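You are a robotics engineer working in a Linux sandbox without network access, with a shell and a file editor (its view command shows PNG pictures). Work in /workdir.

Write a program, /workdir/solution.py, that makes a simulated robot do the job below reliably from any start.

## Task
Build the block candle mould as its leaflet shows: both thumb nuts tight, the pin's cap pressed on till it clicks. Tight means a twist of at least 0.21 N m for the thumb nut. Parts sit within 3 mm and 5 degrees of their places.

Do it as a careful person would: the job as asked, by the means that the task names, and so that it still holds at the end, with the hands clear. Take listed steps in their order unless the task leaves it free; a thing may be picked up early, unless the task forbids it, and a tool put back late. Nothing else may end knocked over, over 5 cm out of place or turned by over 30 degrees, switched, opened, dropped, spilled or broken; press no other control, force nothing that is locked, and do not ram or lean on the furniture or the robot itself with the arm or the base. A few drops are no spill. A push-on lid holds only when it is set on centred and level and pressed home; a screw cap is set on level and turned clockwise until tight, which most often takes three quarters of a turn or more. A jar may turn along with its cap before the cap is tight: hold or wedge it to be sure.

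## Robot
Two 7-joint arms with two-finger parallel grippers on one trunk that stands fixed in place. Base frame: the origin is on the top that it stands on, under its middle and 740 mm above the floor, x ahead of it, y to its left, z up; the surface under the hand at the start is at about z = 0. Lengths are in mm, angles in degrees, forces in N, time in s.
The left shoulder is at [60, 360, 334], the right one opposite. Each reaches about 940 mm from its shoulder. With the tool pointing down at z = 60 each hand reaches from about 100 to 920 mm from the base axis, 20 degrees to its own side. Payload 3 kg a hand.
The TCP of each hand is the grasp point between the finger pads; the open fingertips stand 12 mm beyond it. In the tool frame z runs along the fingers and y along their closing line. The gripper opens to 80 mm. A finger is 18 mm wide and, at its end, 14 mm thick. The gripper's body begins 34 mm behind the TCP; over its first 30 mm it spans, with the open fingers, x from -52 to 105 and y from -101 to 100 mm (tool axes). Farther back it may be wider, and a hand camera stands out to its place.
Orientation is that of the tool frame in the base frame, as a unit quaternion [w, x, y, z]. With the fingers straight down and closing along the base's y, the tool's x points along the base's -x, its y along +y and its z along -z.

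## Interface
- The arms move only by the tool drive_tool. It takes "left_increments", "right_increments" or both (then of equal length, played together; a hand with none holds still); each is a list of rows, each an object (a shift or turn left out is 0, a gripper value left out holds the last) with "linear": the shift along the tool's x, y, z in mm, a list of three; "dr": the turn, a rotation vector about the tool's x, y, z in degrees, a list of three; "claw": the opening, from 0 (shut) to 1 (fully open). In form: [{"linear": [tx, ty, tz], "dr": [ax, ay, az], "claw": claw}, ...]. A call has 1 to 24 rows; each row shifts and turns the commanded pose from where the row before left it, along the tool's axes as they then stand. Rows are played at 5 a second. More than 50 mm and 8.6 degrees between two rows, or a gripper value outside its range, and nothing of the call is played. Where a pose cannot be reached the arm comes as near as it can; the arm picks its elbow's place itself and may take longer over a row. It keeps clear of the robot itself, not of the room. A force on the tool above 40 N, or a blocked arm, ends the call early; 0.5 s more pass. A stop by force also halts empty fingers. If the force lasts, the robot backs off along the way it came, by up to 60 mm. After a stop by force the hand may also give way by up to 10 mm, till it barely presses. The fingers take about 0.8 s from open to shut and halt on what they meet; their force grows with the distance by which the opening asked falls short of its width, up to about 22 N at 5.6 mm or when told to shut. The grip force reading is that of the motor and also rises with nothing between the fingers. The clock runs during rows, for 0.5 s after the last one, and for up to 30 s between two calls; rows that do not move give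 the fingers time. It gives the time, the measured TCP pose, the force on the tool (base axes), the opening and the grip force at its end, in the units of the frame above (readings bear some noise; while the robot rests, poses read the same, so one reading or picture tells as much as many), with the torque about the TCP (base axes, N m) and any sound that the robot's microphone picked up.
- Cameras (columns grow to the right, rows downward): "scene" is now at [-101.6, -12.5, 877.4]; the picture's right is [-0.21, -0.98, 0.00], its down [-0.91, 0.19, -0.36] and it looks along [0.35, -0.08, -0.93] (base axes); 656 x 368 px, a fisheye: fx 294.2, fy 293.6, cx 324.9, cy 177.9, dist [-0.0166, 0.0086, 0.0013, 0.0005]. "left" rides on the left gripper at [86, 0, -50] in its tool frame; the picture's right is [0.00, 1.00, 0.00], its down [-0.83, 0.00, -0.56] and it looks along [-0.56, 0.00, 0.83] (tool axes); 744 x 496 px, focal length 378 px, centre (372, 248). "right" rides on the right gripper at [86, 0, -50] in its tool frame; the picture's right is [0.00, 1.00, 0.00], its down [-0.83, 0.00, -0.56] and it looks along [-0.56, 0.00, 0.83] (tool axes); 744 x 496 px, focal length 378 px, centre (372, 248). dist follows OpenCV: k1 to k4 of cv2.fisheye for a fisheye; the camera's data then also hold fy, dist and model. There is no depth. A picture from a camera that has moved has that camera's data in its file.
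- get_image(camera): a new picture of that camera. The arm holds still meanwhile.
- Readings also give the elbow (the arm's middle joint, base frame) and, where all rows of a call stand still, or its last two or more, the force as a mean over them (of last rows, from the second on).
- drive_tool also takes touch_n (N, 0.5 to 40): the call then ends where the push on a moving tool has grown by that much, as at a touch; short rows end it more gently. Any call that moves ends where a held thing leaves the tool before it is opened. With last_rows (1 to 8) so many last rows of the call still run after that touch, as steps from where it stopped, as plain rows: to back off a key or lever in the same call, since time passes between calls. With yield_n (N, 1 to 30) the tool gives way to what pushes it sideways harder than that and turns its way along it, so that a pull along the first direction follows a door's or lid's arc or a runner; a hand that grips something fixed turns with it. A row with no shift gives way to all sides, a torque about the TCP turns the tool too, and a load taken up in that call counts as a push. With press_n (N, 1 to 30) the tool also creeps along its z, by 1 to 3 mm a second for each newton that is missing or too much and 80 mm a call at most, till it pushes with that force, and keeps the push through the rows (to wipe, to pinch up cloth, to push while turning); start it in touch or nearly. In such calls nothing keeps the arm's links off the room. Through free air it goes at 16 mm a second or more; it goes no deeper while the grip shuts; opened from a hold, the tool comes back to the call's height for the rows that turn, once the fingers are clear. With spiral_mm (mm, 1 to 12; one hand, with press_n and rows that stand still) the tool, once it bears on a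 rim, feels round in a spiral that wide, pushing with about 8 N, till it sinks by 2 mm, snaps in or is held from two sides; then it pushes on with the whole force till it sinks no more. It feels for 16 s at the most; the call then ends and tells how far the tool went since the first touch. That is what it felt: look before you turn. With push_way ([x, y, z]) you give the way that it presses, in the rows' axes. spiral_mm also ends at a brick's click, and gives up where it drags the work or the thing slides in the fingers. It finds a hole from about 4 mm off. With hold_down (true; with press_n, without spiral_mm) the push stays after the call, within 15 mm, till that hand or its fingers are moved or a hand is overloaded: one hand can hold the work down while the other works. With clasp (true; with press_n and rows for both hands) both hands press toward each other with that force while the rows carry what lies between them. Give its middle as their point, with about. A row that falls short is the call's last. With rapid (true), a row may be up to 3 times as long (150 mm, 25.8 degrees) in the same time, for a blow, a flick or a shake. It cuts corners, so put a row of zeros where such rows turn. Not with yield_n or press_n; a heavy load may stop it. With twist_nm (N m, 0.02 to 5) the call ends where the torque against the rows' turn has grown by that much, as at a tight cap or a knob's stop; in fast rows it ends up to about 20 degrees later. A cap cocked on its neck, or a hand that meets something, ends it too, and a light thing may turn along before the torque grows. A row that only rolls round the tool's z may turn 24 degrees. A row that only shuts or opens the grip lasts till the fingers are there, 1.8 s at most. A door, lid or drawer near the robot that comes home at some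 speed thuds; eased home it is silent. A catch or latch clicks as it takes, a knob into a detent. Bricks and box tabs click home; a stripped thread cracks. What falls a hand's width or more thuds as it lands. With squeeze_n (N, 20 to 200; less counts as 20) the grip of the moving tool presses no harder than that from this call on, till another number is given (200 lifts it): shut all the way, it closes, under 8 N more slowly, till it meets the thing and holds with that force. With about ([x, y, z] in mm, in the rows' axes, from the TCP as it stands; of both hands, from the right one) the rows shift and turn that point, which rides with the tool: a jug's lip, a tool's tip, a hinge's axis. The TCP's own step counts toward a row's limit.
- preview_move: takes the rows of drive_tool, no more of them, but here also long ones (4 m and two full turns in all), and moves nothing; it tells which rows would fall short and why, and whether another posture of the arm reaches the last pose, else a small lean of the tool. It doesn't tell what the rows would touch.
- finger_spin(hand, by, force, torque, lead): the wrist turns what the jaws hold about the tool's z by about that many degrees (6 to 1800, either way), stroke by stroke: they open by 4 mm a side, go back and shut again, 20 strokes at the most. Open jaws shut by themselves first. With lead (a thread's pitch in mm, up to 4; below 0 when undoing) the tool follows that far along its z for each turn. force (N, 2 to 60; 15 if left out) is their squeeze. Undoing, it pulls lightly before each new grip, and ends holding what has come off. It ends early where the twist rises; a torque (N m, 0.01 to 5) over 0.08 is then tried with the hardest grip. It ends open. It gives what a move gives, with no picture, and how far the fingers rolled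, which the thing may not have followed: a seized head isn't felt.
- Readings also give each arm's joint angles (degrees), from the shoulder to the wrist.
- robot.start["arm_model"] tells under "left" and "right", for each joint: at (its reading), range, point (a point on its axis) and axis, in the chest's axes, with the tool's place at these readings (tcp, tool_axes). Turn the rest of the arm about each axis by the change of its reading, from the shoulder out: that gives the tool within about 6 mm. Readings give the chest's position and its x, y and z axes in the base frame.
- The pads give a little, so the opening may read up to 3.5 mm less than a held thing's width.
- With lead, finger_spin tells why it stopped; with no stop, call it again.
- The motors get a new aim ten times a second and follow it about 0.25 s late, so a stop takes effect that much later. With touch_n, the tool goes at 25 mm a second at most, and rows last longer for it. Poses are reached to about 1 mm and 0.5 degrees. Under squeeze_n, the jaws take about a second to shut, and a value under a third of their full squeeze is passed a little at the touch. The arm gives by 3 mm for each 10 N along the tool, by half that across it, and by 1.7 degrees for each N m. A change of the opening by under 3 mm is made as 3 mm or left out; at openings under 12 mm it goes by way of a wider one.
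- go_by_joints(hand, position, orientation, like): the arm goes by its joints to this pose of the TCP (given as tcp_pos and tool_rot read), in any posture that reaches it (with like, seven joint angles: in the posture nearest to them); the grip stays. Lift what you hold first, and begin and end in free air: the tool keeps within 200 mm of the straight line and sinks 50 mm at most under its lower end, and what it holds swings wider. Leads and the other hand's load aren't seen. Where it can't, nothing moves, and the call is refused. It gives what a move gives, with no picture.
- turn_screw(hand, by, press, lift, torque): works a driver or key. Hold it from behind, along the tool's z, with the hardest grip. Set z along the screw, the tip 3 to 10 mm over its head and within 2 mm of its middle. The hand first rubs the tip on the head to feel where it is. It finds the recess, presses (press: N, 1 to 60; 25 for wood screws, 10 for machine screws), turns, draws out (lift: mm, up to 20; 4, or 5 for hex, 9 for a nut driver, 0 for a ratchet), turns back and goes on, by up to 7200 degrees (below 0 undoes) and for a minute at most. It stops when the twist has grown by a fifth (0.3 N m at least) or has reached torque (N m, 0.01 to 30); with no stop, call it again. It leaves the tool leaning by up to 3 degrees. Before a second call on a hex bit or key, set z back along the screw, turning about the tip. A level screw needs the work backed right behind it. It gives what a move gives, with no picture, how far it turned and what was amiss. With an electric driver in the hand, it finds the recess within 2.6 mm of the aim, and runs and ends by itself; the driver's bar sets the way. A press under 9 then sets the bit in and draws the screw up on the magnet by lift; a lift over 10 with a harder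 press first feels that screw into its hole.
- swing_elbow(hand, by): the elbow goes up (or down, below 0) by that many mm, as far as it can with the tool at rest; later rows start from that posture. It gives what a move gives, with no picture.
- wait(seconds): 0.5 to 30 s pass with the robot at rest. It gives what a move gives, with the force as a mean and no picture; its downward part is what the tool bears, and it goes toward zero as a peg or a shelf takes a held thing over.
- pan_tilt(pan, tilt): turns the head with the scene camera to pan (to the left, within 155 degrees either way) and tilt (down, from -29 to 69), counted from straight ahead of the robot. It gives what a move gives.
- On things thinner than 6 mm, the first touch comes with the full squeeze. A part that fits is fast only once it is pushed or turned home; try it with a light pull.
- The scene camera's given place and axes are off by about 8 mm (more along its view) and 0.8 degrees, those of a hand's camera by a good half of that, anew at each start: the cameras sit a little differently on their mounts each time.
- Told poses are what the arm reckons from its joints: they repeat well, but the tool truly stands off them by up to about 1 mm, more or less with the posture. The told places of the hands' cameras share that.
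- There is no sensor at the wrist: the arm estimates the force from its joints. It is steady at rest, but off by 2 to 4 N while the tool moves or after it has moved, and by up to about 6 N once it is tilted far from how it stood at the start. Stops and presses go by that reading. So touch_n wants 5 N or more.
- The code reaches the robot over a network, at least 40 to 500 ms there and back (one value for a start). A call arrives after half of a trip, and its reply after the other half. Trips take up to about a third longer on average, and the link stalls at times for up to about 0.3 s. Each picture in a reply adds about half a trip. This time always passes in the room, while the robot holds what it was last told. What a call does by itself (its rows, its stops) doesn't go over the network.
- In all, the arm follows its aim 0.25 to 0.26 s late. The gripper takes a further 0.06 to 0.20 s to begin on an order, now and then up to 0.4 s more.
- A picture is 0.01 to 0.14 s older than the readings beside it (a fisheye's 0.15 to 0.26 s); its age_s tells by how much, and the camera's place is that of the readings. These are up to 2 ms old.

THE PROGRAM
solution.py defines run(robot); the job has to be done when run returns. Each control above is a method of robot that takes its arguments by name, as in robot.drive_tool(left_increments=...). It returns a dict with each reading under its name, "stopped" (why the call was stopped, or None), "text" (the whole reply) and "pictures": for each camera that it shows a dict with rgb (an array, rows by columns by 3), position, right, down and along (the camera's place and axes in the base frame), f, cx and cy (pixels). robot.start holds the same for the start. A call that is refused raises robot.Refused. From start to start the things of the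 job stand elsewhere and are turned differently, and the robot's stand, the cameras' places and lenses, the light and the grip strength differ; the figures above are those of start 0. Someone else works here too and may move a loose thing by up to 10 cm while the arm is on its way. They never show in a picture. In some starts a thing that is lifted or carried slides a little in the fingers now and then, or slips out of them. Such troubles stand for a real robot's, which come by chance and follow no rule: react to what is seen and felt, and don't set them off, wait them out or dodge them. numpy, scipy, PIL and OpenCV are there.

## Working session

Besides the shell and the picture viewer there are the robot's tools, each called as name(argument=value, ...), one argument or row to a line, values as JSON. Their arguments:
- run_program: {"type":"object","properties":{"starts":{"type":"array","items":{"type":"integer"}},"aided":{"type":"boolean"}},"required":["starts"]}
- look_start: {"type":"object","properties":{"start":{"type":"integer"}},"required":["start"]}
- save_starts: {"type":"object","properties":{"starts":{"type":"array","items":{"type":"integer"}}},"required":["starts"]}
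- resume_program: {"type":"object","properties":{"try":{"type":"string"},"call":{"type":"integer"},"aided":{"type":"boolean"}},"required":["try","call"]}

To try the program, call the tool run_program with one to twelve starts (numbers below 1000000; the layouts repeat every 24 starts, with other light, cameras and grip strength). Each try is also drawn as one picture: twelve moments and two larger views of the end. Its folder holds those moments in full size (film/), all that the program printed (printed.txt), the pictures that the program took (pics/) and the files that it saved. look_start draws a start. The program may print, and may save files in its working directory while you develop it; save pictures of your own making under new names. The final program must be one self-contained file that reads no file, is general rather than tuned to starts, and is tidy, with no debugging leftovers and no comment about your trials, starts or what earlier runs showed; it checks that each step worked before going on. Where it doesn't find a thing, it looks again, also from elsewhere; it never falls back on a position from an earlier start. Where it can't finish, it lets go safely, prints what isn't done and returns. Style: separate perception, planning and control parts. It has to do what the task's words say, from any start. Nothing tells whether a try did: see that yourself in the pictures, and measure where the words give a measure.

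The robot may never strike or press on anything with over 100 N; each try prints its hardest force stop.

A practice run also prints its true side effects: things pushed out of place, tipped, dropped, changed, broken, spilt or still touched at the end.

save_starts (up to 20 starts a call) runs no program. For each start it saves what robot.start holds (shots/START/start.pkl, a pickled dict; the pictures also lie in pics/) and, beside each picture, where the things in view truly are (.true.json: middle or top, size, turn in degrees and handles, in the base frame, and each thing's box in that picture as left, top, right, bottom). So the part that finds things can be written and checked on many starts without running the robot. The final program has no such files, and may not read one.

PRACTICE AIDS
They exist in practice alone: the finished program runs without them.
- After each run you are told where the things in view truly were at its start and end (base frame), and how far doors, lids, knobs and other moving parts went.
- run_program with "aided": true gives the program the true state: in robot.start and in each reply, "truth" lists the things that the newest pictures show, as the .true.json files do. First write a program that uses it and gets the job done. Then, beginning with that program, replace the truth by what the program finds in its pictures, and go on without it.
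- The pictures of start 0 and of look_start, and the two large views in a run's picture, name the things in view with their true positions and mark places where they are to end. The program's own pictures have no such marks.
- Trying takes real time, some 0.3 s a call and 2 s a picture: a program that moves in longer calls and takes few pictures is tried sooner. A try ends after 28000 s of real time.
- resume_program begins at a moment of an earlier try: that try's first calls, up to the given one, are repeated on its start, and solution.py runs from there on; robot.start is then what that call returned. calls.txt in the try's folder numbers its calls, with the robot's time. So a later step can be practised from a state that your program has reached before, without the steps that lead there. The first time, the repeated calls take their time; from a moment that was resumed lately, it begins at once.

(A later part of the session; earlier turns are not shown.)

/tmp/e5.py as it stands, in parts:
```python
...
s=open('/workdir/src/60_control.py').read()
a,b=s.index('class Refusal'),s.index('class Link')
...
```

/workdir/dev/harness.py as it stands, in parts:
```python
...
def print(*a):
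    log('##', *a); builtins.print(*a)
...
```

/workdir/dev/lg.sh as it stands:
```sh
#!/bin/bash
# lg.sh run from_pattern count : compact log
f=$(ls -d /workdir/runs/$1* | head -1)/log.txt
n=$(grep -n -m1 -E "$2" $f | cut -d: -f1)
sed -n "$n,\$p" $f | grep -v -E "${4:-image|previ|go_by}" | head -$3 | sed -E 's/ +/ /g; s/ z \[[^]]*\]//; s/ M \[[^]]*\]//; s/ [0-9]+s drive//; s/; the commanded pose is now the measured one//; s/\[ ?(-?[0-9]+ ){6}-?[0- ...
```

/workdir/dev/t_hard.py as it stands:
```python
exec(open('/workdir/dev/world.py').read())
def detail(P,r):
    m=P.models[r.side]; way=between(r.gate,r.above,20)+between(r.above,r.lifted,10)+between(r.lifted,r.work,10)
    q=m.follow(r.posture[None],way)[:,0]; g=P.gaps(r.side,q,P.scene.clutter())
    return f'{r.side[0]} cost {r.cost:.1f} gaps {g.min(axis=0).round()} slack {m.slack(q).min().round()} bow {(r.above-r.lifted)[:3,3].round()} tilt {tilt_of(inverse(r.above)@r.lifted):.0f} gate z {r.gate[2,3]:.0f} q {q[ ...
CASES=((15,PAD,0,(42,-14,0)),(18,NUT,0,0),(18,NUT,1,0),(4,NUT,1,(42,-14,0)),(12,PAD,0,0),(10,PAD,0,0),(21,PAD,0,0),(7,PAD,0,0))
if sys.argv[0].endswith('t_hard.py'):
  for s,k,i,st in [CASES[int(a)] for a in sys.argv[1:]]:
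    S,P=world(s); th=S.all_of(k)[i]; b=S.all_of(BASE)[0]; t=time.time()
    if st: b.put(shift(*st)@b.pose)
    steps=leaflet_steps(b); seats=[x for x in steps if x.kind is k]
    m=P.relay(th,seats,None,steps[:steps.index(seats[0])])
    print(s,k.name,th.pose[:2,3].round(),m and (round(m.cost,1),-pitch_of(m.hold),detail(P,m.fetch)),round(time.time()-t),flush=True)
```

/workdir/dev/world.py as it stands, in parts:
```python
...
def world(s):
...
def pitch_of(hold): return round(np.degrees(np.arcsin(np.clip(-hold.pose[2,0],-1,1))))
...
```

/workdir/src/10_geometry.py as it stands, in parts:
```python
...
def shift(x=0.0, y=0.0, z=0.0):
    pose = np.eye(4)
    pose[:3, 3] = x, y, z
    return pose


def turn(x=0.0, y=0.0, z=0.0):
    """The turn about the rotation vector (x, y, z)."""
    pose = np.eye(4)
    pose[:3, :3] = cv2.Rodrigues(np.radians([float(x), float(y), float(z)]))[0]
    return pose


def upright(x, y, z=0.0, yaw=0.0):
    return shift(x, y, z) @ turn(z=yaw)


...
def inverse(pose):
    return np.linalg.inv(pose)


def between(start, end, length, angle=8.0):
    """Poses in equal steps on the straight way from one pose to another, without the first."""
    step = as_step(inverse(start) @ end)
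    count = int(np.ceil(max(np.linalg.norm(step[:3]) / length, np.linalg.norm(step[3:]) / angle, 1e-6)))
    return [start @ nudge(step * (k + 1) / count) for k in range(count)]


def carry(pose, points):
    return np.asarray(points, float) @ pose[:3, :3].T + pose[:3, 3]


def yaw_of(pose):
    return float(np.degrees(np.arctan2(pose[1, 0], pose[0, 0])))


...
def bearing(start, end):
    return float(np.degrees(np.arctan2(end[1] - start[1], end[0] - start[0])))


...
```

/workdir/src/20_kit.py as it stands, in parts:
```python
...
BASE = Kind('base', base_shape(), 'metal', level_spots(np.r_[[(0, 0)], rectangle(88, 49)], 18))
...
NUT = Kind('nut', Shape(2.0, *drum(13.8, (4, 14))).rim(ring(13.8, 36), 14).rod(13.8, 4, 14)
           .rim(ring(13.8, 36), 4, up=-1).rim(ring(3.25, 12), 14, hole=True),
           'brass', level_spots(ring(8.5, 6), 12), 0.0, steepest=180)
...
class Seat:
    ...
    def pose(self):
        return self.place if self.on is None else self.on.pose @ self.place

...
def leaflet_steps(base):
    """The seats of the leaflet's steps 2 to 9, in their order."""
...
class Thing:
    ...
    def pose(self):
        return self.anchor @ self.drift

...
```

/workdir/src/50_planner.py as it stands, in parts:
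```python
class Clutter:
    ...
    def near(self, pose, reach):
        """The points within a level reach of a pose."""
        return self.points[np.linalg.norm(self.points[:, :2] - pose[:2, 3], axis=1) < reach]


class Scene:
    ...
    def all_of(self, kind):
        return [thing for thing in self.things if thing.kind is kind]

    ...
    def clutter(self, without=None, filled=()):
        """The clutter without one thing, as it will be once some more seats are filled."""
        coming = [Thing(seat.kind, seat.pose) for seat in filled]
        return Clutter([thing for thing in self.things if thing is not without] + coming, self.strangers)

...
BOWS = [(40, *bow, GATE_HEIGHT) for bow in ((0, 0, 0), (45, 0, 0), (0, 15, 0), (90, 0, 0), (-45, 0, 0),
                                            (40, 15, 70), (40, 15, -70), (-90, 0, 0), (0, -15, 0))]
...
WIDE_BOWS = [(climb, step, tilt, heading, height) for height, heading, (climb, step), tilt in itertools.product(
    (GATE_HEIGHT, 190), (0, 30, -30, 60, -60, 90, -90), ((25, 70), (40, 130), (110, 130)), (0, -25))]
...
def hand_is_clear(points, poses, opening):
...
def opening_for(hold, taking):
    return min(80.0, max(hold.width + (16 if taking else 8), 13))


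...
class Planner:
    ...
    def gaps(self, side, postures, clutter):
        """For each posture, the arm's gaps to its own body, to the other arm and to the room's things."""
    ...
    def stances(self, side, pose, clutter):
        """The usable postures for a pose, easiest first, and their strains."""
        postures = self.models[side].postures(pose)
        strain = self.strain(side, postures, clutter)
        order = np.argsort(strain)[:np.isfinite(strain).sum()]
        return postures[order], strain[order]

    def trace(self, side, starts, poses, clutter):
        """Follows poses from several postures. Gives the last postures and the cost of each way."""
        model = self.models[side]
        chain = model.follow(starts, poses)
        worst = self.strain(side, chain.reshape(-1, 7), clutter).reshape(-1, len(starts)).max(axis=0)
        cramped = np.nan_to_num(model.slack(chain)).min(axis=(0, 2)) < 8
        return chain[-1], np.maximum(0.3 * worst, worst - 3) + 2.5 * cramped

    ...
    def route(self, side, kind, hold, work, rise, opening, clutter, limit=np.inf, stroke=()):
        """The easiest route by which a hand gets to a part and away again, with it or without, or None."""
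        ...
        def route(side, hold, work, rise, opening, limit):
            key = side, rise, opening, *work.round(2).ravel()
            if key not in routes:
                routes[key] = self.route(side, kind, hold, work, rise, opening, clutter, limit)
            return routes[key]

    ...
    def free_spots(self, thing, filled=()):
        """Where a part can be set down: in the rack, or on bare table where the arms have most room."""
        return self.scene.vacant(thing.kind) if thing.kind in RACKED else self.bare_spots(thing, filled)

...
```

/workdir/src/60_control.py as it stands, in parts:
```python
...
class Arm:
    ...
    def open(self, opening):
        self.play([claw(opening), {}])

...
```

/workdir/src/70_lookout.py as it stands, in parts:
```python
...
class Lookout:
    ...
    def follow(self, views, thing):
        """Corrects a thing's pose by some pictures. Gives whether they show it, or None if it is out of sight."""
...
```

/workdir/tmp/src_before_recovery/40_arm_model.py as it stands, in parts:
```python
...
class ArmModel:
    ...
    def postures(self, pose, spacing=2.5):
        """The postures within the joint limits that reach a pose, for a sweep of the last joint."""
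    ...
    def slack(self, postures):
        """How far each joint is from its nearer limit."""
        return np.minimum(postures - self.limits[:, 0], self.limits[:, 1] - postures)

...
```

```bash
cd /workdir; bash dev/lg.sh 038_start60 "MOVE frame" 190 "image|previ|go_by|track .* (post|base)"
```

```text
MOVE frame right at [17. 38. 13.] lean 0 drop 0 cost 0.8 to [ 387.67 -308.04 106.31] base
528 r 2 p [ 227.3 -669.8 501.5] F [ 0.4 0.7 -0.9] w 33.9 
534 r 1 p [ 371.8 -510.5 329.7] F [-1.1 -1.2 -0.2] w 33.9 
 track 329 frame [536] d [-0.94 -0.93 0.39 -0. 0. 0.06] z 12.4 sup 0.9 260
537 r 21 p [ 373.5 -511.2 89.9] F [0.5 0.9 1.3] w 33.9  
 track 330 frame [536, 538] d [-0.38 -1.35 0.47 0.01 0.01 0.08] z 12.5 sup 0.76 534
 track 331 frame [536, 538] d [-0.39 -1.36 0.48 0.05 0.03 0.1 ] z 12.5 sup 0.76 534
539 r 5 p [ 374.3 -510.6 50.5] F [-1.6 -0.1 -0.6] w 33.9 
 track 332 frame [536, 538, 540] d [-0.22 -1.4 0.27 0.02 0.01 0.03] z 12.3 sup 0.76 780
 track 333 frame [536, 538, 540] d [-0.25 -1.4 0.3 0.09 0.03 0.06] z 12.3 sup 0.76 780
541 r 8 {'touch_n': 9} p [ 373.5 -510.5 25.1] F [-0.4 -0.6 1.5] w 33.9  
542 r 2 p [ 374.2 -509.9 25.3] F [-1.4 -0.3 0.8] w 17.5 
 gripped 17.5
543 r 6 p [ 373.5 -510.4 49.9] F [-1.4 0.9 -3.8] w 17.5 
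544 r 5 p [ 372.7 -510.5 90.5] F [-1.2 -0.1 -1.3] w 17.5 
545 r 13 p [ 371.8 -510.2 331. ] F [-1. -1.1 -1.7] w 17.5  
 track 334 frame [546] d [0.7 0.01 0.14 0.21 0.05 0.28] z 318.4 sup 0.61 179
 track 335 frame [546] d [ 1.09 -0.11 -0.01 0.21 0.08 0.01] z 318.3 sup 0.63 182
551 r 1 p [ 428.1 -319.3 329.9] F [ 0.7 0. -0.8] w 17.5 
 track 336 frame [553] d [ 0.45 -0.13 0.45 -0.51 -0.05 -0.02] z 317.3 sup 0.62 180
 track 337 frame [553] d [ 0.73 -0.23 0.38 -0.37 -0.05 -0.19] z 317.2 sup 0.73 181
 SLID [-0.85 -0.2 -0.14 0.37 -0.05 0.19]
554 r 12 p [ 427.2 -319.2 206.7] F [-0.5 0.9 -0.1] w 17.5  
 track 339 frame [555] d [-0.01 -0.02 0. 0.02 -0.01 -0.03] z 194.1 sup 0.71 181
 track 340 frame [555] d [-0.01 -0.02 -0. 0.01 -0. -0.04] z 194.1 sup 0.7 181
556 r 8 p [ 427.2 -319.4 166.3] F [-0.4 0.7 -0.2] w 17.5  
 track 342 frame [557] d [-0.03 -0.02 -0.02 0.04 0.02 -0.05] z 153.6 sup 0.67 181
 track 343 frame [557] d [-0.05 -0.02 -0.01 0.04 0.03 -0.05] z 153.6 sup 0.65 181
558 r 3 p [ 428. -318.8 156.7] F [-1.6 0.2 -0.6] w 17.5 
 track 345 frame [559] d [-0.05 -0.03 -0.01 0.04 0.01 -0.05] z 143.6 sup 0.65 181
 track 346 frame [559] d [-0.05 -0.02 -0.01 0.03 0.02 -0.05] z 143.6 sup 0.66 181
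560 r 4 p [ 427.1 -319. 152. ] F [-1.4 0.6 -0.4] w 17.5 
561 r 5 p [ 427.4 -319. 152.9] F [-0.1 0.5 -0.4] w 17.5 
562 r 5 p [ 427.5 -319. 152.5] F [-1.8 0.4 -0.7] w 17.5 
563 r 4 p [ 427.8 -319.2 146.3] F [-0.9 1.1 1.1] w 17.5 
 probe short -0.1
564 r 10 {'touch_n': 7} p [ 427.9 -319.1 131.2] F [-0.7 -0.9 -0.8] w 17.5  stopped in row 8 (right hand): the force on the tool changed by as much as 
 down 11.3
## Trouble: the frame stopped 11 mm above its place.
565 r 7 p [ 427. -318.4 167. ] F [-1.5 0.2 -2.4] w 17.5  
566 r 5 p [ 428. -319.6 206.1] F [-0.2 0.8 -2.2] w 17.5 
567 r 8 p [ 427.7 -319. 329.8] F [-1.1 0.7 -2.3] w 17.5  
569 r 1 p [ 391.4 -430.4 509.4] F [ 0. 1.5 -0.9] w 17.5 
 track 348 frame [570] d [ 0.21 0.01 0.49 -0.78 -0.08 0.05] z 509.0 sup 0.72 179
 track 349 frame [570] d [ 0.23 0. 0.52 -0.68 -0.17 0.05] z 509.0 sup 0.71 179
572 r 1 p [391. -60.4 509.5] F [-0.1 -1.5 -0.7] w 17.5 
 track 350 frame [573] d [ 0.23 0.04 0.42 -0.65 -0.06 0.08] z 509.0 sup 0.72 180
 track 351 frame [573] d [ 0.6 0.03 0.4 -0.65 -0.04 0.05] z 508.7 sup 0.66 181
 track 353 rack [570, 573] d [-0.36 0.53 0.22 -0. -0. -0.02] z 0.2 sup 0.93 340
 track 354 bar [570, 573] d [ 0. -0. 0. 0. 0. -0.] z 12.0 sup 0.0 0
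 track 355 bar [570, 573] d [ 0. -0. 0. 0. 0. -0.] z 12.0 sup 0.0 0
 track 356 nut [570, 573] d [ 0.75 0.03 -0.11 0. 0. -0. ] z -0.1 sup 0.85 75
 track 357 nut [570, 573] d [ 0.62 0.01 -0.16 -0. 0. 0. ] z -0.2 sup 0.93 72
 track 358 cap [570, 573] d [ 0. 0. 0. 0. 0. -0.] z 0.0 sup 0.0 0
 track 359 cap [570, 573] d [ 0. 0. 0. 0. 0. -0.] z 0.0 sup 0.0 0
MOVE frame right at [17. 38. 13.] lean 0 drop 0 cost 0.4 to [ 386.77 -308.46 106.46] base
575 r 1 p [ 426.6 -319.3 330.3] F [-0.7 0.8 -1.7] w 17.5 
 track 360 frame [577] d [ 0.14 -0.39 -0.23 0.22 -0.05 0.6 ] z 317.4 sup 0.29 180
 track 361 frame [577] d [ 1.23 0.04 -2.37 -0.32 -3.97 -0.06] z 315.3 sup 0.62 190
 SLID [-0.33 0.09 1.42 0.33 -3.97 0.03]
578 r 12 p [ 426.9 -319.8 205.5] F [-0.4 0.2 -0.5] w 17.5  
 track 363 frame [579] d [-0.03 -0.04 -0.03 0.06 -0. -0.09] z 190.7 sup 0.65 190
 track 364 frame [579] d [ 0.05 -0.03 -0.07 0. -0.1 -0.06] z 190.7 sup 0.63 190
580 r 8 p [ 428. -318.5 167.8] F [-1.8 0.9 0.1] w 17.5  
 track 366 frame [581] d [-0.06 -0.05 -0.04 0.08 -0. -0.08] z 153.6 sup 0.68 190
 track 367 frame [581] d [ 0.01 -0.04 -0.09 -0.03 -0.12 -0.07] z 153.5 sup 0.7 190
582 r 3 p [ 426.7 -318.9 158.7] F [-1.4 1.1 -1.1] w 17.5 
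 track 369 frame [583] d [-0.03 -0.05 -0.06 0.03 -0.02 -0.09] z 144.5 sup 0.68 190
 track 370 frame [583] d [ 0.04 -0.04 -0.1 -0.02 -0.13 -0.05] z 144.4 sup 0.71 190
584 r 4 p [ 427.5 -318.6 154. ] F [ 0. 1. -1.] w 17.5 
585 r 4 p [ 427.7 -318.8 148.3] F [-0.6 1.4 -1.2] w 17.5 
 probe short 0.3
586 r 10 {'touch_n': 7} p [ 427.9 -318.7 129.3] F [-0.4 0.4 -2. ] w 17.5  stopped in row 9 (right hand): the force on the tool changed by as much as w
 down 7.8
## Trouble: the frame stopped 8 mm above its place.
587 r 8 p [ 428. -319.4 166.8] F [ 0. -0.2 -4.5] w 17.5  
588 r 5 p [ 426.8 -319.3 206.3] F [-0.3 1.6 -1.8] w 17.5 
589 r 8 p [ 426.4 -319.8 330.4] F [-1.3 0.7 -3.1] w 17.5  
591 r 1 p [ 391.1 -430.4 509.4] F [ 0.6 2.3 -0.8] w 17.5 
 track 372 frame [592] d [-0.6 0.09 0.02 -0.15 -0.04 -0.71] z 506.2 sup 0.32 189
 track 373 frame [592] d [ 0.82 -0.08 -0.27 -1.03 -3.75 0.04] z 505.2 sup 0.62 189
 SLID [ 0.17 0.19 -0.1 1.05 -3.74 -0.02]
594 r 1 p [390.5 -60.4 509. ] F [ 0.9 0.9 -0.7] w 17.5 
 track 374 frame [595] d [ 0.01 0.01 -0.1 0.06 0.04 0.01] z 504.9 sup 0.72 189
 track 375 frame [595] d [ 0. 0.01 -0.12 -0. 0.09 0. ] z 504.9 sup 0.73 189
 track 378 rack [592, 595] d [-0.35 0.51 0.32 -0.01 -0. -0.02] z 0.3 sup 0.94 346
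 track 379 bar [592, 595] d [ 0. -0. 0. 0. 0. -0.] z 12.0 sup 0.0 0
 track 380 bar [592, 595] d [ 0. -0. 0. 0. 0. -0.] z 12.0 sup 0.0 0
 track 381 nut [592, 595] d [ 0.79 0.06 -0.12 0. 0. 0. ] z -0.1 sup 0.85 71
 track 382 nut [592, 595] d [ 0.92 0.05 -0.04 0. 0. 0. ] z -0.0 sup 0.85 71
 track 383 nut [592, 595] d [ 0.19 -0.1 -0.05 -0. 0. 0. ] z -0.0 sup 0.86 146
 track 384 cap [592, 595] d [ 0. 0. 0. 0. 0. -0.] z 0.0 sup 0.0 0
 track 385 cap [592, 595] d [ 0. 0. 0. 0. 0. -0.] z 0.0 sup 0.0 0
MOVE frame right at [17.07 37.91 14.25] lean 8 drop 0 cost 0.6 to [ 386.35 -308.46 106.5 ] base
597 r 1 p [ 426.3 -319.8 329.9] F [-1.6 0.6 -2.1] w 17.5 
 track 386 frame [599] d [-0.33 0.6 -0.43 0.8 -0.08 -0.17] z 315.3 sup 0.46 189
 track 387 frame [599] d [ 0.03 0.03 -1.67 0.3 -2.5 -0.17] z 314.1 sup 0.69 190
 SLID [ 0.39 -0.11 0.79 -0.3 -2.51 0.06]
600 r 12 p [ 427. -319.4 208.2] F [-1.1 0.8 -0.2] w 17.5  
 track 389 frame [601] d [ 0. -0.01 -0.01 -0.01 0. -0.01] z 192.4 sup 0.65 190
 track 390 frame [601] d [ 0. -0.01 -0.01 -0.02 0. -0.01] z 192.4 sup 0.65 190
602 r 8 p [ 427. -319.5 168.1] F [-1.1 1.1 -0.2] w 17.5  
 track 392 frame [603] d [ 0.01 -0.01 -0.04 0.08 0.01 0. ] z 153.1 sup 0.67 190
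 track 393 frame [603] d [ 0. -0.01 -0.05 -0. 0.06 -0.02] z 153.1 sup 0.65 190
604 r 3 p [ 427.2 -319.6 159.1] F [0.1 1.8 0.6] w 17.5 
 track 395 frame [605] d [ 0.01 -0.02 -0.05 0.05 0.01 -0.01] z 144.1 sup 0.64 190
 track 396 frame [605] d [ 0.01 -0.01 -0.06 0. 0.04 -0.02] z 144.1 sup 0.63 191
606 r 4 p [ 427.5 -319.7 154.6] F [-0.3 1. -0.2] w 17.5 
607 r 5 p [ 427.7 -319.6 154.1] F [-0.5 1.4 0. ] w 17.5 
608 r 5 p [ 427.7 -319.8 154.9] F [-0.5 -0.2 0.4] w 17.5 
609 r 5 p [ 427.8 -319.5 154.6] F [-2.8 -1.4 0.3] w 17.5 
610 r 5 p [ 427.8 -319.7 154.8] F [-2.1 1.1 -1.1] w 17.5 
611 r 5 p [ 427.3 -319.4 154.1] F [-0.9 0.1 -0.4] w 17.5 
612 r 5 p [ 427. -320. 154.5] F [ 0.4 1.6 -0.7] w 17.5 
613 r 3 p [ 427. -319.6 148.9] F [-0.2 2.3 -1.3] w 17.5 
 probe short 0.3
614 r 10 {'touch_n': 7} p [ 427.5 -319.2 122.8] F [-2.1 0. -0.9] w 17.5  stopped in row 10 (right hand): the force on the tool changed by as much as w
 down 0.7
615 r 2 p [ 426.9 -319.9 122.8] F [-2. 1.2 -0.9] w 25.5 
616 r 9 p [ 426.5 -319.7 167.4] F [-1.7 2.3 0.4] w 25.5  
617 r 5 p [ 426.2 -319.3 208. ] F [-1. 2.3 0.3] w 25.5 
619 r 8 p [ 425.7 -320.1 329.8] F [-0.8 0. -1.2] w 25.5  
 track 399 frame [620, 618] d [ 0.33 -0.47 -0.06 0.01 0.02 -0.08] z 107.2 sup 0.82 542
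 track 400 frame [620, 618] d [ 0.33 -0.47 -0.05 0.01 0.01 -0.09] z 107.2 sup 0.82 542
 sits [ 0.33 -0.47 -0.06 0.01 0.02 -0.08]
=== checkpoint 10 call 620
MOVE bar right at [-14. 0. 14.61] lean 12 drop 0 cost 2.2 to [ 387.08 -307.97 117.23] base
621 r 2 p [ 425.8 -320.1 329.6] F [-0.8 0.2 -1.1] w 33.6 
625 r 1 p [ 317.4 -531. 330. ] F [-0.8 0.3 -0.4] w 33.6 
 track 401 bar [627] d [-0.53 -0.75 -0.2 0. -0. -0.07] z 11.8 sup 1.0 105
628 r 21 p [ 317. -531. 90.5] F [-0.9 2. -0.1] w 33.6  
 track 402 bar [627, 629] d [-0.39 -0.87 0.28 -0. -0.01 -0.19] z 12.3 sup 0.94 262
630 r 5 p [ 317.4 -531.1 52.6] F [-0.5 0.9 0.7] w 33.6 
 track 403 bar [627, 629, 631] d [ 0.1 -0.96 0.2 -0. -0.01 -0.19] z 12.2 sup 0.87 435
632 r 8 {'touch_n': 9} p [ 318.7 -531.2 26.6] F [-1.2 -0.4 1.1] w 33.6  
633 r 2 p [ 318.7 -531.1 26.6] F [-1. -0.5 0.8] w 17.5 
 gripped 17.5
634 r 6 p [ 318.6 -530.9 50.7] F [-1.5 0.9 -1.7] w 17.5 
635 r 5 p [ 317.1 -530.9 91.7] F [-3. 0.7 -1.4] w 17.5 
636 r 13 p [ 316.8 -530.2 330.1] F [-0.2 1.5 -0.3] w 17.5  
 track 404 bar [637] d [ 0.12 -0.08 0.2 0.01 0.02 0.12] z 315.9 sup 0.95 144
641 r 1 p [ 389.7 -321.7 330.1] F [-2.9 1.9 0.1] w 17.5 
 track 405 bar [643] d [ 0.14 -0.08 0.2 -0.13 0.03 0.08] z 315.9 sup 0.9 144
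 track 406 bar [643] d [ 0.17 -0.08 0.23 -0.07 0.05 0.08] z 315.9 sup 0.94 144
 track 409 pin [643] d [0.1 0.16 0.01 0.24 0.08 0. ] z 25.9 sup 0.9 67
644 r 11 p [ 389.2 -321.5 214.6] F [-1.6 0.8 0.3] w 17.5  
645 r 4 p [ 361.3 -325.6 214.7] F [-1.7 0.4 1.1] w 17.5 
 track 410 bar [646] d [ 0.12 -0.07 0.23 -0.02 0.05 0.07] z 200.6 sup 0.85 144
 track 411 bar [646] d [ 0.09 -0.08 0.27 -0.05 0.08 0.08] z 200.6 sup 0.86 143
647 r 7 p [ 417.6 -318.5 215.2] F [-2.6 1.6 -2.2] w 17.5  
 track 412 bar [648] d [ 0.09 -0.03 0.26 -0. 0.04 0.06] z 201.1 sup 0.87 144
 track 413 bar [648] d [ 0.04 -0.03 0.31 -0.03 0.08 0.06] z 201.2 sup 0.86 143
649 r 4 p [ 389.4 -321.8 214.5] F [ 1. -0.4 -0.4] w 17.5 
 track 414 bar [650] d [ 0.08 -0.08 0.24 -0.09 0.04 0.03] z 200.3 sup 0.83 144
 track 415 bar [650] d [ 0.05 -0.08 0.29 -0.03 0.08 0.02] z 200.4 sup 0.85 143
 track 417 pin [646, 648, 643, 650] d [-0. 0.14 -0.12 0.12 0.02 -0. ] z 26.1 sup 0.89 108
651 r 8 p [ 388.6 -323.4 173.3] F [-2.7 1.1 -0.2] w 17.5  
 track 418 bar [652] d [ 0.07 -0.05 0.28 0. 0.05 0.05] z 159.2 sup 0.86 143
 track 419 bar [652] d [ 0.01 -0.05 0.35 0.01 0.11 0.06] z 159.3 sup 0.89 142
 track 421 pin [646, 648, 643, 650, 652] d [-0.08 0.1 -0.21 0.09 -0.02 0. ] z 26.3 sup 0.89 108
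653 r 3 p [ 388.7 -322.9 164.8] F [-2.8 2.2 0. ] w 17.5 
 track 422 bar [654] d [ 0.07 -0.04 0.29 0.03 0.06 0.04] z 150.7 sup 0.9 143
 track 423 bar [654] d [-0. -0.05 0.37 0.05 0.11 0.05] z 150.8 sup 0.9 142
 track 425 pin [646, 648, 650, 652, 654] d [ 0.06 0. -0.12 0.01 -0.19 -0. ] z 26.5 sup 0.88 41
655 r 4 p [ 389. -324.8 160. ] F [-1.2 1.5 -0.5] w 17.5 
656 r 5 p [ 389.1 -324.5 159.8] F [ 0.1 1. -0.8] w 17.5 
657 r 5 p [ 389.2 -324.4 160.1] F [-1.5 2.3 1.7] w 17.5 
658 r 5 p [ 388.7 -323.8 160.3] F [-2.2 0.3 0.6] w 17.5 
659 r 5 p [ 388.7 -323.7 160. ] F [-2.7 0.7 -0.3] w 17.5 
660 r 5 p [ 389. -323.8 160.2] F [-2.7 1.2 0.4] w 17.5 
661 r 5 p [ 389. -323.5 159.5] F [-1.1 0.1 1.2] w 17.5 
662 r 3 p [ 389.1 -323.5 154.5] F [-1.5 -0.3 0. ] w 17.5 
 probe short 0.3
663 r 1 p [ 389. -323.6 154.4] F [-1.6 -0.4 0.2] w 17.5 
664 r 4 p [ 388.8 -323.3 148.4] F [ 0.5 2.9 -0.8] w 17.5 
 probe short 0.2
665 r 7 {'touch_n': 7} p [ 389. -323.3 131.5] F [-1.5 0.2 1.5] w 17.5  stopped in row 7 (right hand): the force on the tool changed by as much as was 
 down -0.2
666 r 2 p [ 389. -323.3 131.5] F [-1.5 -0.3 1. ] w 25.5 
667 r 9 p [ 388.8 -323.5 174.7] F [-2.3 0.5 -1.2] w 25.5  
668 r 5 p [ 389.4 -322. 214.9] F [-2.3 0.9 -0.2] w 25.5 
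670 r 7 p [ 388.8 -322.2 330.5] F [-2.4 0.6 -0.3] w 25.5  
 track 427 bar [671, 669] d [ 0.08 0.04 0.06 -0.01 0.06 -0.35] z 117.3 sup 0.93 256
 sits [-0.92 0.1 0.06 -0.01 0.06 -0.35]
=== checkpoint 11 call 671
MOVE nut right at [ 0. 0. 17.68] lean 25 drop 0 cost 2.9 to [ 398.68 -385.92 131.76] base
672 r 2 p [ 388.9 -322.3 330.3] F [-2.4 0.6 -0.4] w 43.4 
677 r 1 p [ 158.2 -606.3 329.8] F [-1.4 0.8 1.5] w 43.4 
 track 428 nut [679] d [ 0. 0. 0. 0. 0. -0.] z 0.0 sup 0.0 0
 track 429 nut [679] d [ 0. 0. 0. 0. 0. -0.] z 0.0 sup 0.0 0
```

```bash
cd /workdir; cat dev/t_why.py; cat > dev/t_18.py <<'E'
exec(open('/workdir/dev/world.py').read())
S,P=world(18); th=S.all_of(NUT)[0]; b=S.all_of(BASE)[0]
print(th.pose[:3,3], b.pose[:3,3], yaw_of(b.pose))
for t in S.things:
    if t.on is None: print(t.kind.name, t.pose[:2,3].round(), round(yaw_of(t.pose)))
cl=S.clutter(th)
for side in ('left','right'):
    out=[]
    for h in NUT.holds:
        w=th.pose@h.pose
        if not hand_is_clear(cl.near(w,300),[w],opening_for(h,True)): continue
        q,st=P.stances(side,w,cl)
        if len(q):
            g=P.gaps(side,q[:1],cl)[0]
            out.append((round(st[0],1),round(bearing([0,0],w[:2,0])),-pitch_of(h),h.rough,g.round(),q[0].round()))
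    print(side,len(out))
    for o in sorted(out,key=lambda o:o[0])[:14]: print('  ',o)
E
OMP_NUM_THREADS=1 python3 dev/t_18.py
```

```text
exec(open('/workdir/dev/world.py').read())
def why(S,P,th,pose,hs,taking=True,filled=(),top=6):
    cl=S.clutter(th,filled); near=cl.near(pose,300); out=[]
    for side in('right','left'):
        m=P.models[side]
        for h in hs:
            w=pose@h.pose
            if not hand_is_clear(near,[w],opening_for(h,taking)): continue
            q=m.postures(w)
            if not len(q): continue
            g=P.gaps(side,q,cl); sl=m.slack(q).min(axis=1); ag=np.linalg.svd(m.jacobians(q)[1],compute_uv=False)[:,-1]
            sc=np.c_[g-[3,8,0],sl-1.5,ag-15].min(axis=1); i=sc.argmax()
            out.append((sc[i],side,round(yaw_of(w@FINGERS_DOWN)),-pitch_of(h),h.pose[:2,3].round(),g[i].round(),sl[i].round(),ag[i].round(),q[i].round()))
    for side in('right','left'):
        for o in sorted([o for o in out if o[1]==side],key=lambda o:-o[0])[:top]: print('  ',round(o[0],1),*o[1:])
if __name__=='__main__':
  for s,k,i in((4,NUT,1),(18,NUT,0),(18,NUT,1),(12,PAD,0),(10,PAD,0),(15,PAD,0)):
    S,P=world(s); th=S.all_of(k)[i]; print(s,k.name,th.pose[:2,3].round(),round(yaw_of(th.pose))); why(S,P,th,th.pose,k.holds,top=3)
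[ 169. -251.    0.] [ 255. -106.    0.] 61.0
base [ 255. -106.] 61
frame [ 405. -340.] -99
bar [ 318. -326.] -99
pad [ 417. -164.] 3
nut [ 169. -251.] 92
nut [ 209. -375.] -28
cap [440. -68.] -111
leaflet [498. -99.] -93
leaflet [498. 456.] -90
rack [239. 121.] -96
left 2
   (np.float64(1.7), 13, -12, True, array([145.,  17.,  38.]), array([ 60.,  44.,  17., 109.,   0.,  30., -94.]))
   (np.float64(2.1), 13, -12, True, array([142.,  14.,  35.]), array([ 61.,  43.,  17., 109.,   1.,  30., -94.]))
right 2
   (np.float64(2.4), 13, -12, True, array([ 17., 382.,  39.]), array([ 18.,  26.,  27., 158., 150., -11.,  61.]))
   (np.float64(2.8), 13, -12, True, array([ 14., 382.,  38.]), array([ 19.,  25.,  27., 159., 150., -10.,  61.]))
```

```bash
cd /workdir; cat >> dev/t_18.py <<'E'
for side in ('left','right'):
  m=P.models[side]
  for h in NUT.holds:
    w=th.pose@h.pose
    if not hand_is_clear(cl.near(w,300),[w],opening_for(h,True)): continue
    q,st=P.stances(side,w,cl)
    if not len(q): continue
    print(side,len(q),'lift clear',[hand_is_clear(cl.near(w,300),[shift(z=z)@w],opening_for(h,True)) for z in range(6,200,12)])
    for z in range(0,320,20):
        qq=m.postures(shift(z=z)@w)
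        if len(qq):
            g=P.gaps(side,qq,cl); sl=m.slack(qq).min(axis=1); i=np.c_[g,sl].min(axis=1).argmax(); print('  ',z,g[i].round(),sl[i].round(),qq[i].round())
    break
E
OMP_NUM_THREADS=1 python3 dev/t_18.py | tail -36
```

```text
leaflet [498. 456.] -90
rack [239. 121.] -96
left 2
   (np.float64(1.7), 13, -12, True, array([145.,  17.,  38.]), array([ 60.,  44.,  17., 109.,   0.,  30., -94.]))
   (np.float64(2.1), 13, -12, True, array([142.,  14.,  35.]), array([ 61.,  43.,  17., 109.,   1.,  30., -94.]))
right 2
   (np.float64(2.4), 13, -12, True, array([ 17., 382.,  39.]), array([ 18.,  26.,  27., 158., 150., -11.,  61.]))
   (np.float64(2.8), 13, -12, True, array([ 14., 382.,  38.]), array([ 19.,  25.,  27., 159., 150., -10.,  61.]))
left 46 lift clear [True, True, True, True, True, True, True, True, True, True, True, True, True, True, True, True, True]
   0 [158.  14.  43.] 16.0 [-135.  -49. -148.  108.  -22.   32.  -79.]
   20 [162.  11.  59.] 23.0 [-141.  -49. -141.  108.  -30.   35.  -74.]
   40 [84. 10. 69.] 62.0 [  82.   37.   -4.  110.   25.   36. -109.]
   60 [175.  12.  86.] 47.0 [ 28.  52.  52. 109. -42.  44. -66.]
   80 [109.  17.  86.] 63.0 [  76.   32.    1.  111.   18.   38. -104.]
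   100 [88. 20. 86.] 63.0 [  89.   30.  -12.  111.   27.   43. -109.]
   120 [200.  22.  86.] 47.0 [ 20.  52.  63. 109. -44.  52. -64.]
   140 [163.  26.  86.] 62.0 [ 54.  28.  25. 112.   1.  43. -92.]
   160 [65. 23. 86.] 59.0 [ 105.   27.  -30.  110.   33.   51. -112.]
   180 [178.  19.  86.] 63.0 [ 47.  25.  33. 111.  -2.  48. -89.]
   200 [211.  11.  86.] 20.0 [ 11.  79.  92. 105. -70.  82. -52.]
   220 [213.   4.  86.] 50.0 [ 14.  49.  76. 107. -40.  63. -64.]
   240 [216.   0.  86.] 8.0 [-156.  -29. -121.  108.  -15.   56.  -79.]
   260 [86. -6. 86.] 24.0 [ -68.  -20.  140.  106.   28.   62. -106.]
   280 [221.  -8.  86.] 5.0 [-159.  -27. -117.  105.  -14.   61.  -79.]
   300 [50. -5. 86.] 33.0 [ 131.   26.  -64.  102.   38.   72. -112.]
right 69 lift clear [True, True, True, True, True, True, True, True, True, True, True, True, True, True, True, True, True]
   0 [ 14. 373.  40.] 14.0 [ 17.  25.  31. 160. 143. -10.  71.]
   20 [ 11. 406.  57.] 13.0 [  41.   20.  -15.  161. -146.  -14.  -22.]
   40 [ 10. 411.  74.] 12.0 [  53.   16.  -28.  162. -146.  -18.  -22.]
   60 [ 12. 406.  86.] 11.0 [  63.   13.  -36.  162. -151.  -22.  -14.]
   80 [ 16. 373.  86.] 8.0 [-29.  17.  74. 162. 156. -25.  56.]
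   100 [  5. 378.  86.] 4.0 [-43.  16.  88. 162. 160. -29.  51.]
   120 [  0. 380.  86.] 0.0 [-58.  16. 102. 162. 163. -33.  48.]
   260 [  5. 349.  86.] 1.0 [ -12.  -95.   43.  173.   39.  111. -202.]
   280 [  5. 356.  86.] 4.0 [ -13.  -93.   39.  170.   35.  112. -202.]
   300 [  9. 363.  86.] 7.0 [ -15.  -91.   36.  167.   33.  113. -202.]
```

```bash
cd /workdir; cat > dev/t_18.py <<'E'
exec(open('/workdir/dev/t_hard.py').read())
S,P=world(18); th=S.all_of(NUT)[0]; b=S.all_of(BASE)[0]
cl=S.clutter(th)
for side in ('left','right'):
  m=P.models[side]
  for h in NUT.holds:
    w=th.pose@h.pose
    if not hand_is_clear(cl.near(w,300),[w],opening_for(h,True)): continue
    q,st=P.stances(side,w,cl)
    if not len(q): continue
    t=time.time(); r=P.route(side,NUT,h,w,6,opening_for(h,True),cl)
    print(side,r and detail(P,r),time.time()-t)
steps=leaflet_steps(b); seats=[x for x in steps if x.kind is NUT]; filled=steps[:steps.index(seats[0])]
print([s.pose[:2,3] for s in P.free_spots(th,filled)])
E
OMP_NUM_THREADS=1 python3 dev/t_18.py | tail -36
```

```text
left None 2.3301002979278564
left None 2.1649436950683594
right None 0.30608224868774414
right None 0.28189921379089355
[array([140., -20.]), array([440.,  40.]), array([ 500., -420.]), array([400., -20.]), array([ 400., -100.]), array([ 360., -200.]), array([440., 120.]), array([ 440., -220.])]
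```

```bash
cd /workdir; cat > dev/t_18.py <<'E'
exec(open('/workdir/dev/t_hard.py').read())
S,P=world(18); th=S.all_of(NUT)[0]; b=S.all_of(BASE)[0]
cl=S.clutter(th); side='left'; model=P.models[side]; kind=NUT
for h in NUT.holds:
    work=th.pose@h.pose; opening=opening_for(h,True); near=cl.near(work,300)
    if not hand_is_clear(near,[work],opening): continue
    starts,strain=P.stances(side,work,cl)
    if not len(starts): continue
    lifted=between(work,shift(z=6)@work,12)
    some = np.unique((np.linspace(0, 1, 26) ** 1.5 * (len(starts) - 1)).astype(int))
    starts = model.follow(starts[some], lifted[::-2][::-1])[-1]
    print(P.strain(side,starts,cl))
    with_part = np.r_[near, carry(work @ inverse(h.pose), kind.shape.skin)]
    outward = bearing(model.shoulder, work[:3, 3])
    for climb, step, tilt, heading, height in BOWS + WIDE_BOWS:
        pivot = upright(*lifted[-1][:3, 3], outward + heading)
        above = pivot @ shift(step, 0, climb) @ turn(y=tilt) @ inverse(pivot) @ lifted[-1]
        gate = shift(z=max(height - above[2, 3], 1)) @ above
        way = between(lifted[-1], above, 15) + between(above, gate, 30)
        ok=hand_is_clear(with_part, way, opening)
        if ok:
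            ch=model.follow(starts[:1],way)[:,0]; g=P.gaps(side,np.nan_to_num(ch),cl)
            print((climb,step,tilt,heading,height),P.trace(side,starts,way,cl)[1].min().round(1),g.min(axis=0).round(),g.argmin(axis=0),len(way))
    break
E
OMP_NUM_THREADS=1 python3 dev/t_18.py | tail -36
```

```text
(40, 45, 0, 0, 330.0) inf [137. -12.  44.] [4 4 0] 14
(40, 0, 15, 0, 330.0) inf [134.  -8.  55.] [ 2 10  0] 12
(40, 40, 15, -70, 330.0) inf [ 89. -57.  45.] [ 3 11  0] 13
(130, 100, 0, 0, 330.0) inf [129.  -9.  47.] [10  4  0] 17
(170, 116, -36, -11, 190) inf [146.  -7.  45.] [0 5 0] 15
(125, 160, -35, 0, 190) inf [144. -13.  42.] [0 6 0] 16
(110, 130, 0, 0, 330.0) inf [115. -15.  45.] [11  5  0] 19
(110, 130, -25, 0, 330.0) inf [143. -13.  43.] [11  5  0] 19
(110, 130, 0, -30, 330.0) inf [100. -49.  43.] [11  7  0] 19
(110, 130, -25, -30, 330.0) inf [145. -56.  41.] [ 0 11  0] 19
(25, 70, 0, -60, 330.0) inf [114. -58.  35.] [4 4 1] 15
(25, 70, -25, -60, 330.0) inf [155. -47.   8.] [0 6 4] 15
(40, 130, 0, -60, 330.0) inf [  87. -104.   34.] [9 9 2] 19
(40, 130, -25, -60, 330.0) inf [146. -89.   0.] [0 9 9] 19
(110, 130, 0, -60, 330.0) inf [101. -80.  42.] [11 15  0] 19
(110, 130, -25, -60, 330.0) inf [147. -74.  41.] [ 0 10  0] 19
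(25, 70, 0, -90, 330.0) inf [120. -75.  37.] [ 4 13  1] 15
(40, 130, 0, -90, 330.0) inf [  99. -112.   36.] [17  9  1] 19
(40, 130, -25, -90, 330.0) inf [129. -93.  23.] [9 9 7] 19
(110, 130, 0, -90, 330.0) inf [100. -96.  42.] [17 12  0] 19
(110, 130, -25, -90, 330.0) inf [147. -91.  42.] [ 0 16  0] 19
(110, 130, 0, 0, 190) inf [115. -15.  45.] [11  5  0] 14
(110, 130, -25, 0, 190) inf [143. -13.  43.] [11  5  0] 14
(110, 130, 0, -30, 190) inf [100. -49.  43.] [11  7  0] 14
(110, 130, -25, -30, 190) inf [145. -56.  41.] [ 0 11  0] 14
(25, 70, 0, -60, 190) inf [114. -58.  35.] [4 4 1] 10
(25, 70, -25, -60, 190) inf [155. -47.   8.] [0 6 4] 10
(40, 130, 0, -60, 190) inf [  87. -104.   34.] [9 9 2] 15
(40, 130, -25, -60, 190) inf [146. -89.   0.] [0 9 9] 15
(110, 130, 0, -60, 190) inf [101. -77.  42.] [11 10  0] 14
(110, 130, -25, -60, 190) inf [147. -74.  41.] [ 0 10  0] 14
(25, 70, 0, -90, 190) inf [120. -53.  37.] [4 4 1] 10
(40, 130, 0, -90, 190) inf [ 100. -112.   36.] [9 9 1] 15
(40, 130, -25, -90, 190) inf [129. -93.  23.] [9 9 7] 15
(110, 130, 0, -90, 190) inf [109. -96.  42.] [12 12  0] 14
(110, 130, -25, -90, 190) inf [147. -76.  42.] [ 0 10  0] 14
```

```bash
cd /workdir; sed -i 's/for climb, step, tilt, heading, height in BOWS + WIDE_BOWS:/for climb, step, tilt, heading, height in [(c,s,t,hd,330) for hd in (120,150,180,-150,-120) for c,s in ((25,70),(40,130),(110,130),(130,60)) for t in (0,-25,15)]:/' dev/t_18.py; OMP_NUM_THREADS=1 python3 dev/t_18.py | tail -36
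```

```text
[2.16 2.17 2.17 2.17 2.18 2.18 2.2  2.21 2.24 2.26 2.26 2.31 2.33 2.37 2.46 2.53 2.67 2.68 2.69 2.73 3.01 3.61 4.62 4.76]
(130, 60, -25, 120, 330) 1.3 [123.   6.  55.] [9 9 0] 16
(130, 60, 0, 150, 330) 0.5 [148.  17.  53.] [0 0 0] 16
(130, 60, -25, 150, 330) 0.6 [133.  15.  55.] [9 0 0] 16
(130, 60, -25, 180, 330) 3.9 [144.   3.  53.] [ 0 14  0] 16
(130, 60, 0, -150, 330) inf [142. -12.  51.] [15 14  0] 16
(130, 60, -25, -150, 330) inf [147. -16.  51.] [ 0 14  0] 16
(25, 70, 0, -120, 330) inf [110. -44.  41.] [ 4 13  0] 15
(130, 60, 0, -120, 330) inf [135. -43.  49.] [15 14  0] 16
(130, 60, -25, -120, 330) inf [150. -33.  49.] [ 0 14  0] 16
(130, 60, 15, -120, 330) inf [110. -47.  49.] [13 12  0] 16
```

```bash
cd /workdir; for r in 038_start63 038_start48 037_start44 037_start28; do echo == $r; grep -A24 "^ACCESS" runs/$r/log.txt | head -40 | grep -v "image\|previ\|go_by\|track" | sed -E 's/ +/ /g' | cut -c1-210 | head -14; done
```

```text
== 038_start63
ACCESS right 28 0.1
32 71s drive r 2 p [ 310.1 -410.7 332.7] z [0.3 0.4] F [ 0.1 -1.7 1. ] M [0.07 0.1 0.23] w 58.0 
34 78s drive r 1 p [ 354.5 -418.2 329.9] z [-0.36 0.3 ] F [-1.5 1.2 2.2] M [-0.36 -0.16 0.07] w 58.0 
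37 83s drive r 21 p [ 355. -417.2 98.9] z [-0.35 0.31] F [-0.4 -1.6 1.8] M [-0.04 -0.02 0.06] w 58.0 [ -13 1 -3 157 16 48 -168] 
39 86s drive r 5 p [ 354.7 -417.9 59.3] z [-0.36 0.31] F [-2.3 -1.2 0.6] M [ 0.01 -0.22 -0.1 ] w 58.0 
41 90s drive r 9 {'touch_n': 9} p [ 354.2 -418.4 29.4] z [-0.36 0.31] F [-1.7 -0.6 0.8] M [-0.07 -0.18 0.12] w 58.0 [ -16 16 1 154 20 38 -173] 
42 91s drive r 2 p [ 354.4 -418.1 29.3] z [-0.35 0.31] F [-1.9 -0.9 0.7] M [ 0.37 -0.48 0.08] w 53.1 
 gripped 53.1 [ 42. -14. 0.]
43 95s drive r 23 p [ 367.9 -423.3 29.1] z [-0.37 0.32] F [-1.6 -2. -0.5] M [-0.4 0.27 -0.09] w 53.1 [ -16 17 0 151 18 40 -172] stopped in row 15 (right hand): the force on the tool passed its limit at 40 N (th
44 96s drive r 2 p [ 367.9 -423.3 29.1] z [-0.37 0.32] F [-0.8 -1.3 -1.2] M [ 0.01 -0.02 -0.1 ] w 56.1 stops so far: 1, the hardest at 40 N
45 98s drive r 7 p [ 367.9 -423.2 59.3] z [-0.37 0.32] F [-2. -0.5 -0.3] M [-0.09 -0.15 -0.08] w 59.1 [ -16 11 0 152 17 44 -170] stops so far: 1, the hardest at 40 N
46 99s drive r 5 p [ 353.6 -418.3 99.5] z [-0.35 0.31] F [-1.2 -0.5 -2.8] M [ 0.11 -0.06 -0.04] w 59.1 stops so far: 1, the hardest at 40 N
48 103s drive r 13 p [ 355.4 -417.1 329.8] z [-0.36 0.3 ] F [-0.3 -0.5 0.3] M [-0.07 -0.03 -0.14] w 59.1 [ -15 -27 -2 144 10 89 -159] stops so far: 1, the hardest at 40 N
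== 038_start48
ACCESS right 28 0.5
39 80s drive r 2 p [ 159.4 -146. 332.3] z [-0.32 0.39] F [-0.1 -0.4 -1. ] M [0. 0.05 0.05] w 58.0 
41 87s drive r 1 p [149.1 -99.1 330.1] z [-0.05 -0.47] F [-0.1 0.7 0.1] M [-0.08 0.06 0.11] w 58.0 
44 92s drive r 21 p [149.3 -99.3 98.5] z [-0.05 -0.47] F [0.1 1.2 0.6] M [-0.09 0.11 0.31] w 58.0 [ 77 -1 -3 160 -7 49 -185] 
46 95s drive r 5 p [148.6 -98.8 59.6] z [-0.05 -0.46] F [-1.5 1.9 0.6] M [-0.11 -0.04 0.13] w 58.0 
48 99s drive r 9 {'touch_n': 9} p [148.6 -97.5 29.3] z [-0.05 -0.47] F [-2.2 1.1 1.2] M [-0.01 -0.13 0.35] w 58.0 [ 76 14 -2 157 -8 37 -184] 
49 101s drive r 2 p [148.7 -97.5 29.2] z [-0.05 -0.47] F [-2.2 1.6 1. ] M [-0.01 0.35 0.3 ] w 53.2 
 gripped 53.2 [42. 14. 0.]
50 106s drive r 23 p [186.5 -86.8 30.3] z [-0.06 -0.48] F [-23.3 -4.6 10.3] M [-0.37 -0.02 -0.47] w 53.2 [ 72 16 -4 153 -10 39 -186] 
51 106s drive r 1 p [186.6 -87. 30.3] z [-0.06 -0.47] F [-4.6 3. 0.6] M [-0.27 0.2 -0.27] w 53.2 
52 108s drive r 2 p [187.2 -87.5 30.4] z [-0.05 -0.47] F [-1.7 -0.3 1.2] M [-0.28 0.11 0.11] w 58.2 
53 109s drive r 6 p [187.4 -87.3 58.9] z [-0.04 -0.47] F [-1.7 2.1 1. ] M [-0.17 -0.07 0.24] w 58.2 
54 111s drive r 6 p [148.5 -99. 99.6] z [-0.05 -0.47] F [-0.8 1.9 -0.9] M [-0.25 0.09 0.04] w 58.2 
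56 114s drive r 13 p [149.1 -98.7 329.6] z [-0.05 -0.47] F [-0.2 0.3 -0.1] M [-0.09 0.12 0.14] w 58.2 [ 77 -30 -2 146 -5 92 -188] 
== 037_start44
ACCESS right 40 0.3
37 79s drive r 2 p [ 295.7 -432.3 331.4] z [0.34 0.36] F [-1. 1.8 -0.8] M [-0.15 -0.11 -0.18] w 57.9 
39 82s drive r 1 p [ 314.8 -450.7 330.4] z [-0.12 0.63] F [-2.5 1.4 -0.5] M [-0.04 -0.16 -0.02] w 57.9 
42 87s drive r 21 p [ 313.4 -449.2 98.8] z [-0.12 0.63] F [-0.9 0.4 0.5] M [-0.06 -0.08 -0.12] w 57.9 [-32 1 -1 160 34 55 16] 
43 88s drive r 2 p [ 315.6 -450.8 98.9] z [-0.12 0.63] F [-1.7 1.1 -0.2] M [-0.17 -0.14 -0.25] w 57.9 
45 91s drive r 5 p [ 314.9 -450.3 60.1] z [-0.12 0.63] F [-1.9 0.5 -0.8] M [ 0.09 -0.17 -0.11] w 57.9 
47 94s drive r 9 {'touch_n': 9} p [ 315.4 -451. 29.1] z [-0.13 0.63] F [-0.6 0.3 0.2] M [-0.03 -0.05 0.04] w 57.9 [-32 17 0 156 41 46 8] 
48 95s drive r 2 p [ 315.1 -451. 29.1] z [-0.13 0.63] F [-1.2 0.9 0.2] M [ 0.09 -0.6 -0.11] w 53.1 
 gripped 53.1 [ 35. -21. 0.]
49 100s drive r 21 p [ 341.4 -466.4 30.1] z [-0.15 0.64] F [-25.6 12.7 14.1] M [ 0.1 -0.17 0.48] w 53.1 [-32 19 -1 150 38 49 10] 
50 101s drive r 1 p [ 341.3 -466.2 30.1] z [-0.14 0.63] F [-0.2 1.9 4.1] M [ 0.05 -0.27 0.57] w 53.1 
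51 103s drive r 2 p [ 341.3 -466.2 30.1] z [-0.14 0.63] F [-1.4 1.6 -1.1] M [-0.07 -0.09 0.03] w 59.0 
52 105s drive r 6 p [ 340.7 -465.3 57.8] z [-0.13 0.63] F [ 0. 0.9 -2.4] M [ 0.04 -0.04 0. ] w 59.0 
53 107s drive r 6 p [ 315. -450.5 99.6] z [-0.13 0.63] F [-0.9 0.6 -2.7] M [ 0.14 -0.01 -0.03] w 59.0 
== 037_start28
ACCESS right 40 0.0
37 87s drive r 2 p [ 305.7 -432.1 331.9] z [0.33 0.37] F [-1.2 1.6 0.7] M [-0.1 0. -0.12] w 58.0 
39 91s drive r 1 p [ 359.6 -418.2 330.1] z [-0.63 0.11] F [1.6 0.9 1.8] M [-0.12 0.2 0.12] w 58.0 
42 97s drive r 21 p [ 359.8 -418.7 99.9] z [-0.63 0.11] F [1.7 1.8 2.6] M [-0.1 0.06 0.29] w 58.0 [ -7 10 -4 145 0 64 -1] 
44 100s drive r 5 p [ 359.8 -418.6 60.3] z [-0.63 0.11] F [1.3 2.1 2.2] M [-0.24 0.14 0.3 ] w 58.0 
46 104s drive r 9 {'touch_n': 9} p [ 359.4 -418.8 29.7] z [-0.63 0.12] F [1.7 0.2 1.4] M [0.02 0.21 0.31] w 58.0 [ -7 22 -4 144 1 54 -2] 
47 105s drive r 2 p [ 359.5 -418.3 29.7] z [-0.64 0.11] F [1.3 0.3 1. ] M [0.06 0.14 0.22] w 53.0 
 gripped 53.0 [ 42. -14. 0.]
48 110s drive r 23 p [ 392.4 -429.5 30.2] z [-0.65 0.12] F [-22.7 11.3 14.3] M [-0.07 0.36 0.11] w 53.0 [ -7 26 -4 136 1 59 -2] 
49 112s drive r 1 p [ 392.3 -429.4 30.2] z [-0.64 0.12] F [-2.9 6.1 8.3] M [-0.16 0.36 0.2 ] w 53.0 
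50 114s drive r 2 p [ 392.3 -429.4 30.1] z [-0.64 0.12] F [0.5 2.2 0.7] M [-0.31 0.2 0.24] w 58.1 
51 116s drive r 6 p [ 392.6 -430.3 58.1] z [-0.63 0.12] F [2.6 1.2 0.7] M [-0.02 0.31 0.1 ] w 58.1 
52 118s drive r 6 p [ 359.2 -418.8 99.7] z [-0.63 0.11] F [ 0.3 1.8 -0.8] M [-0.03 0.23 0.07] w 58.1 
54 122s drive r 13 p [ 360.3 -418.4 329.9] z [-0.64 0.11] F [ 1.2 1.4 -0.9] M [-0.11 0.44 -0.01] w 58.1 [ -6 -15 -4 134 -1 101 0] 
```

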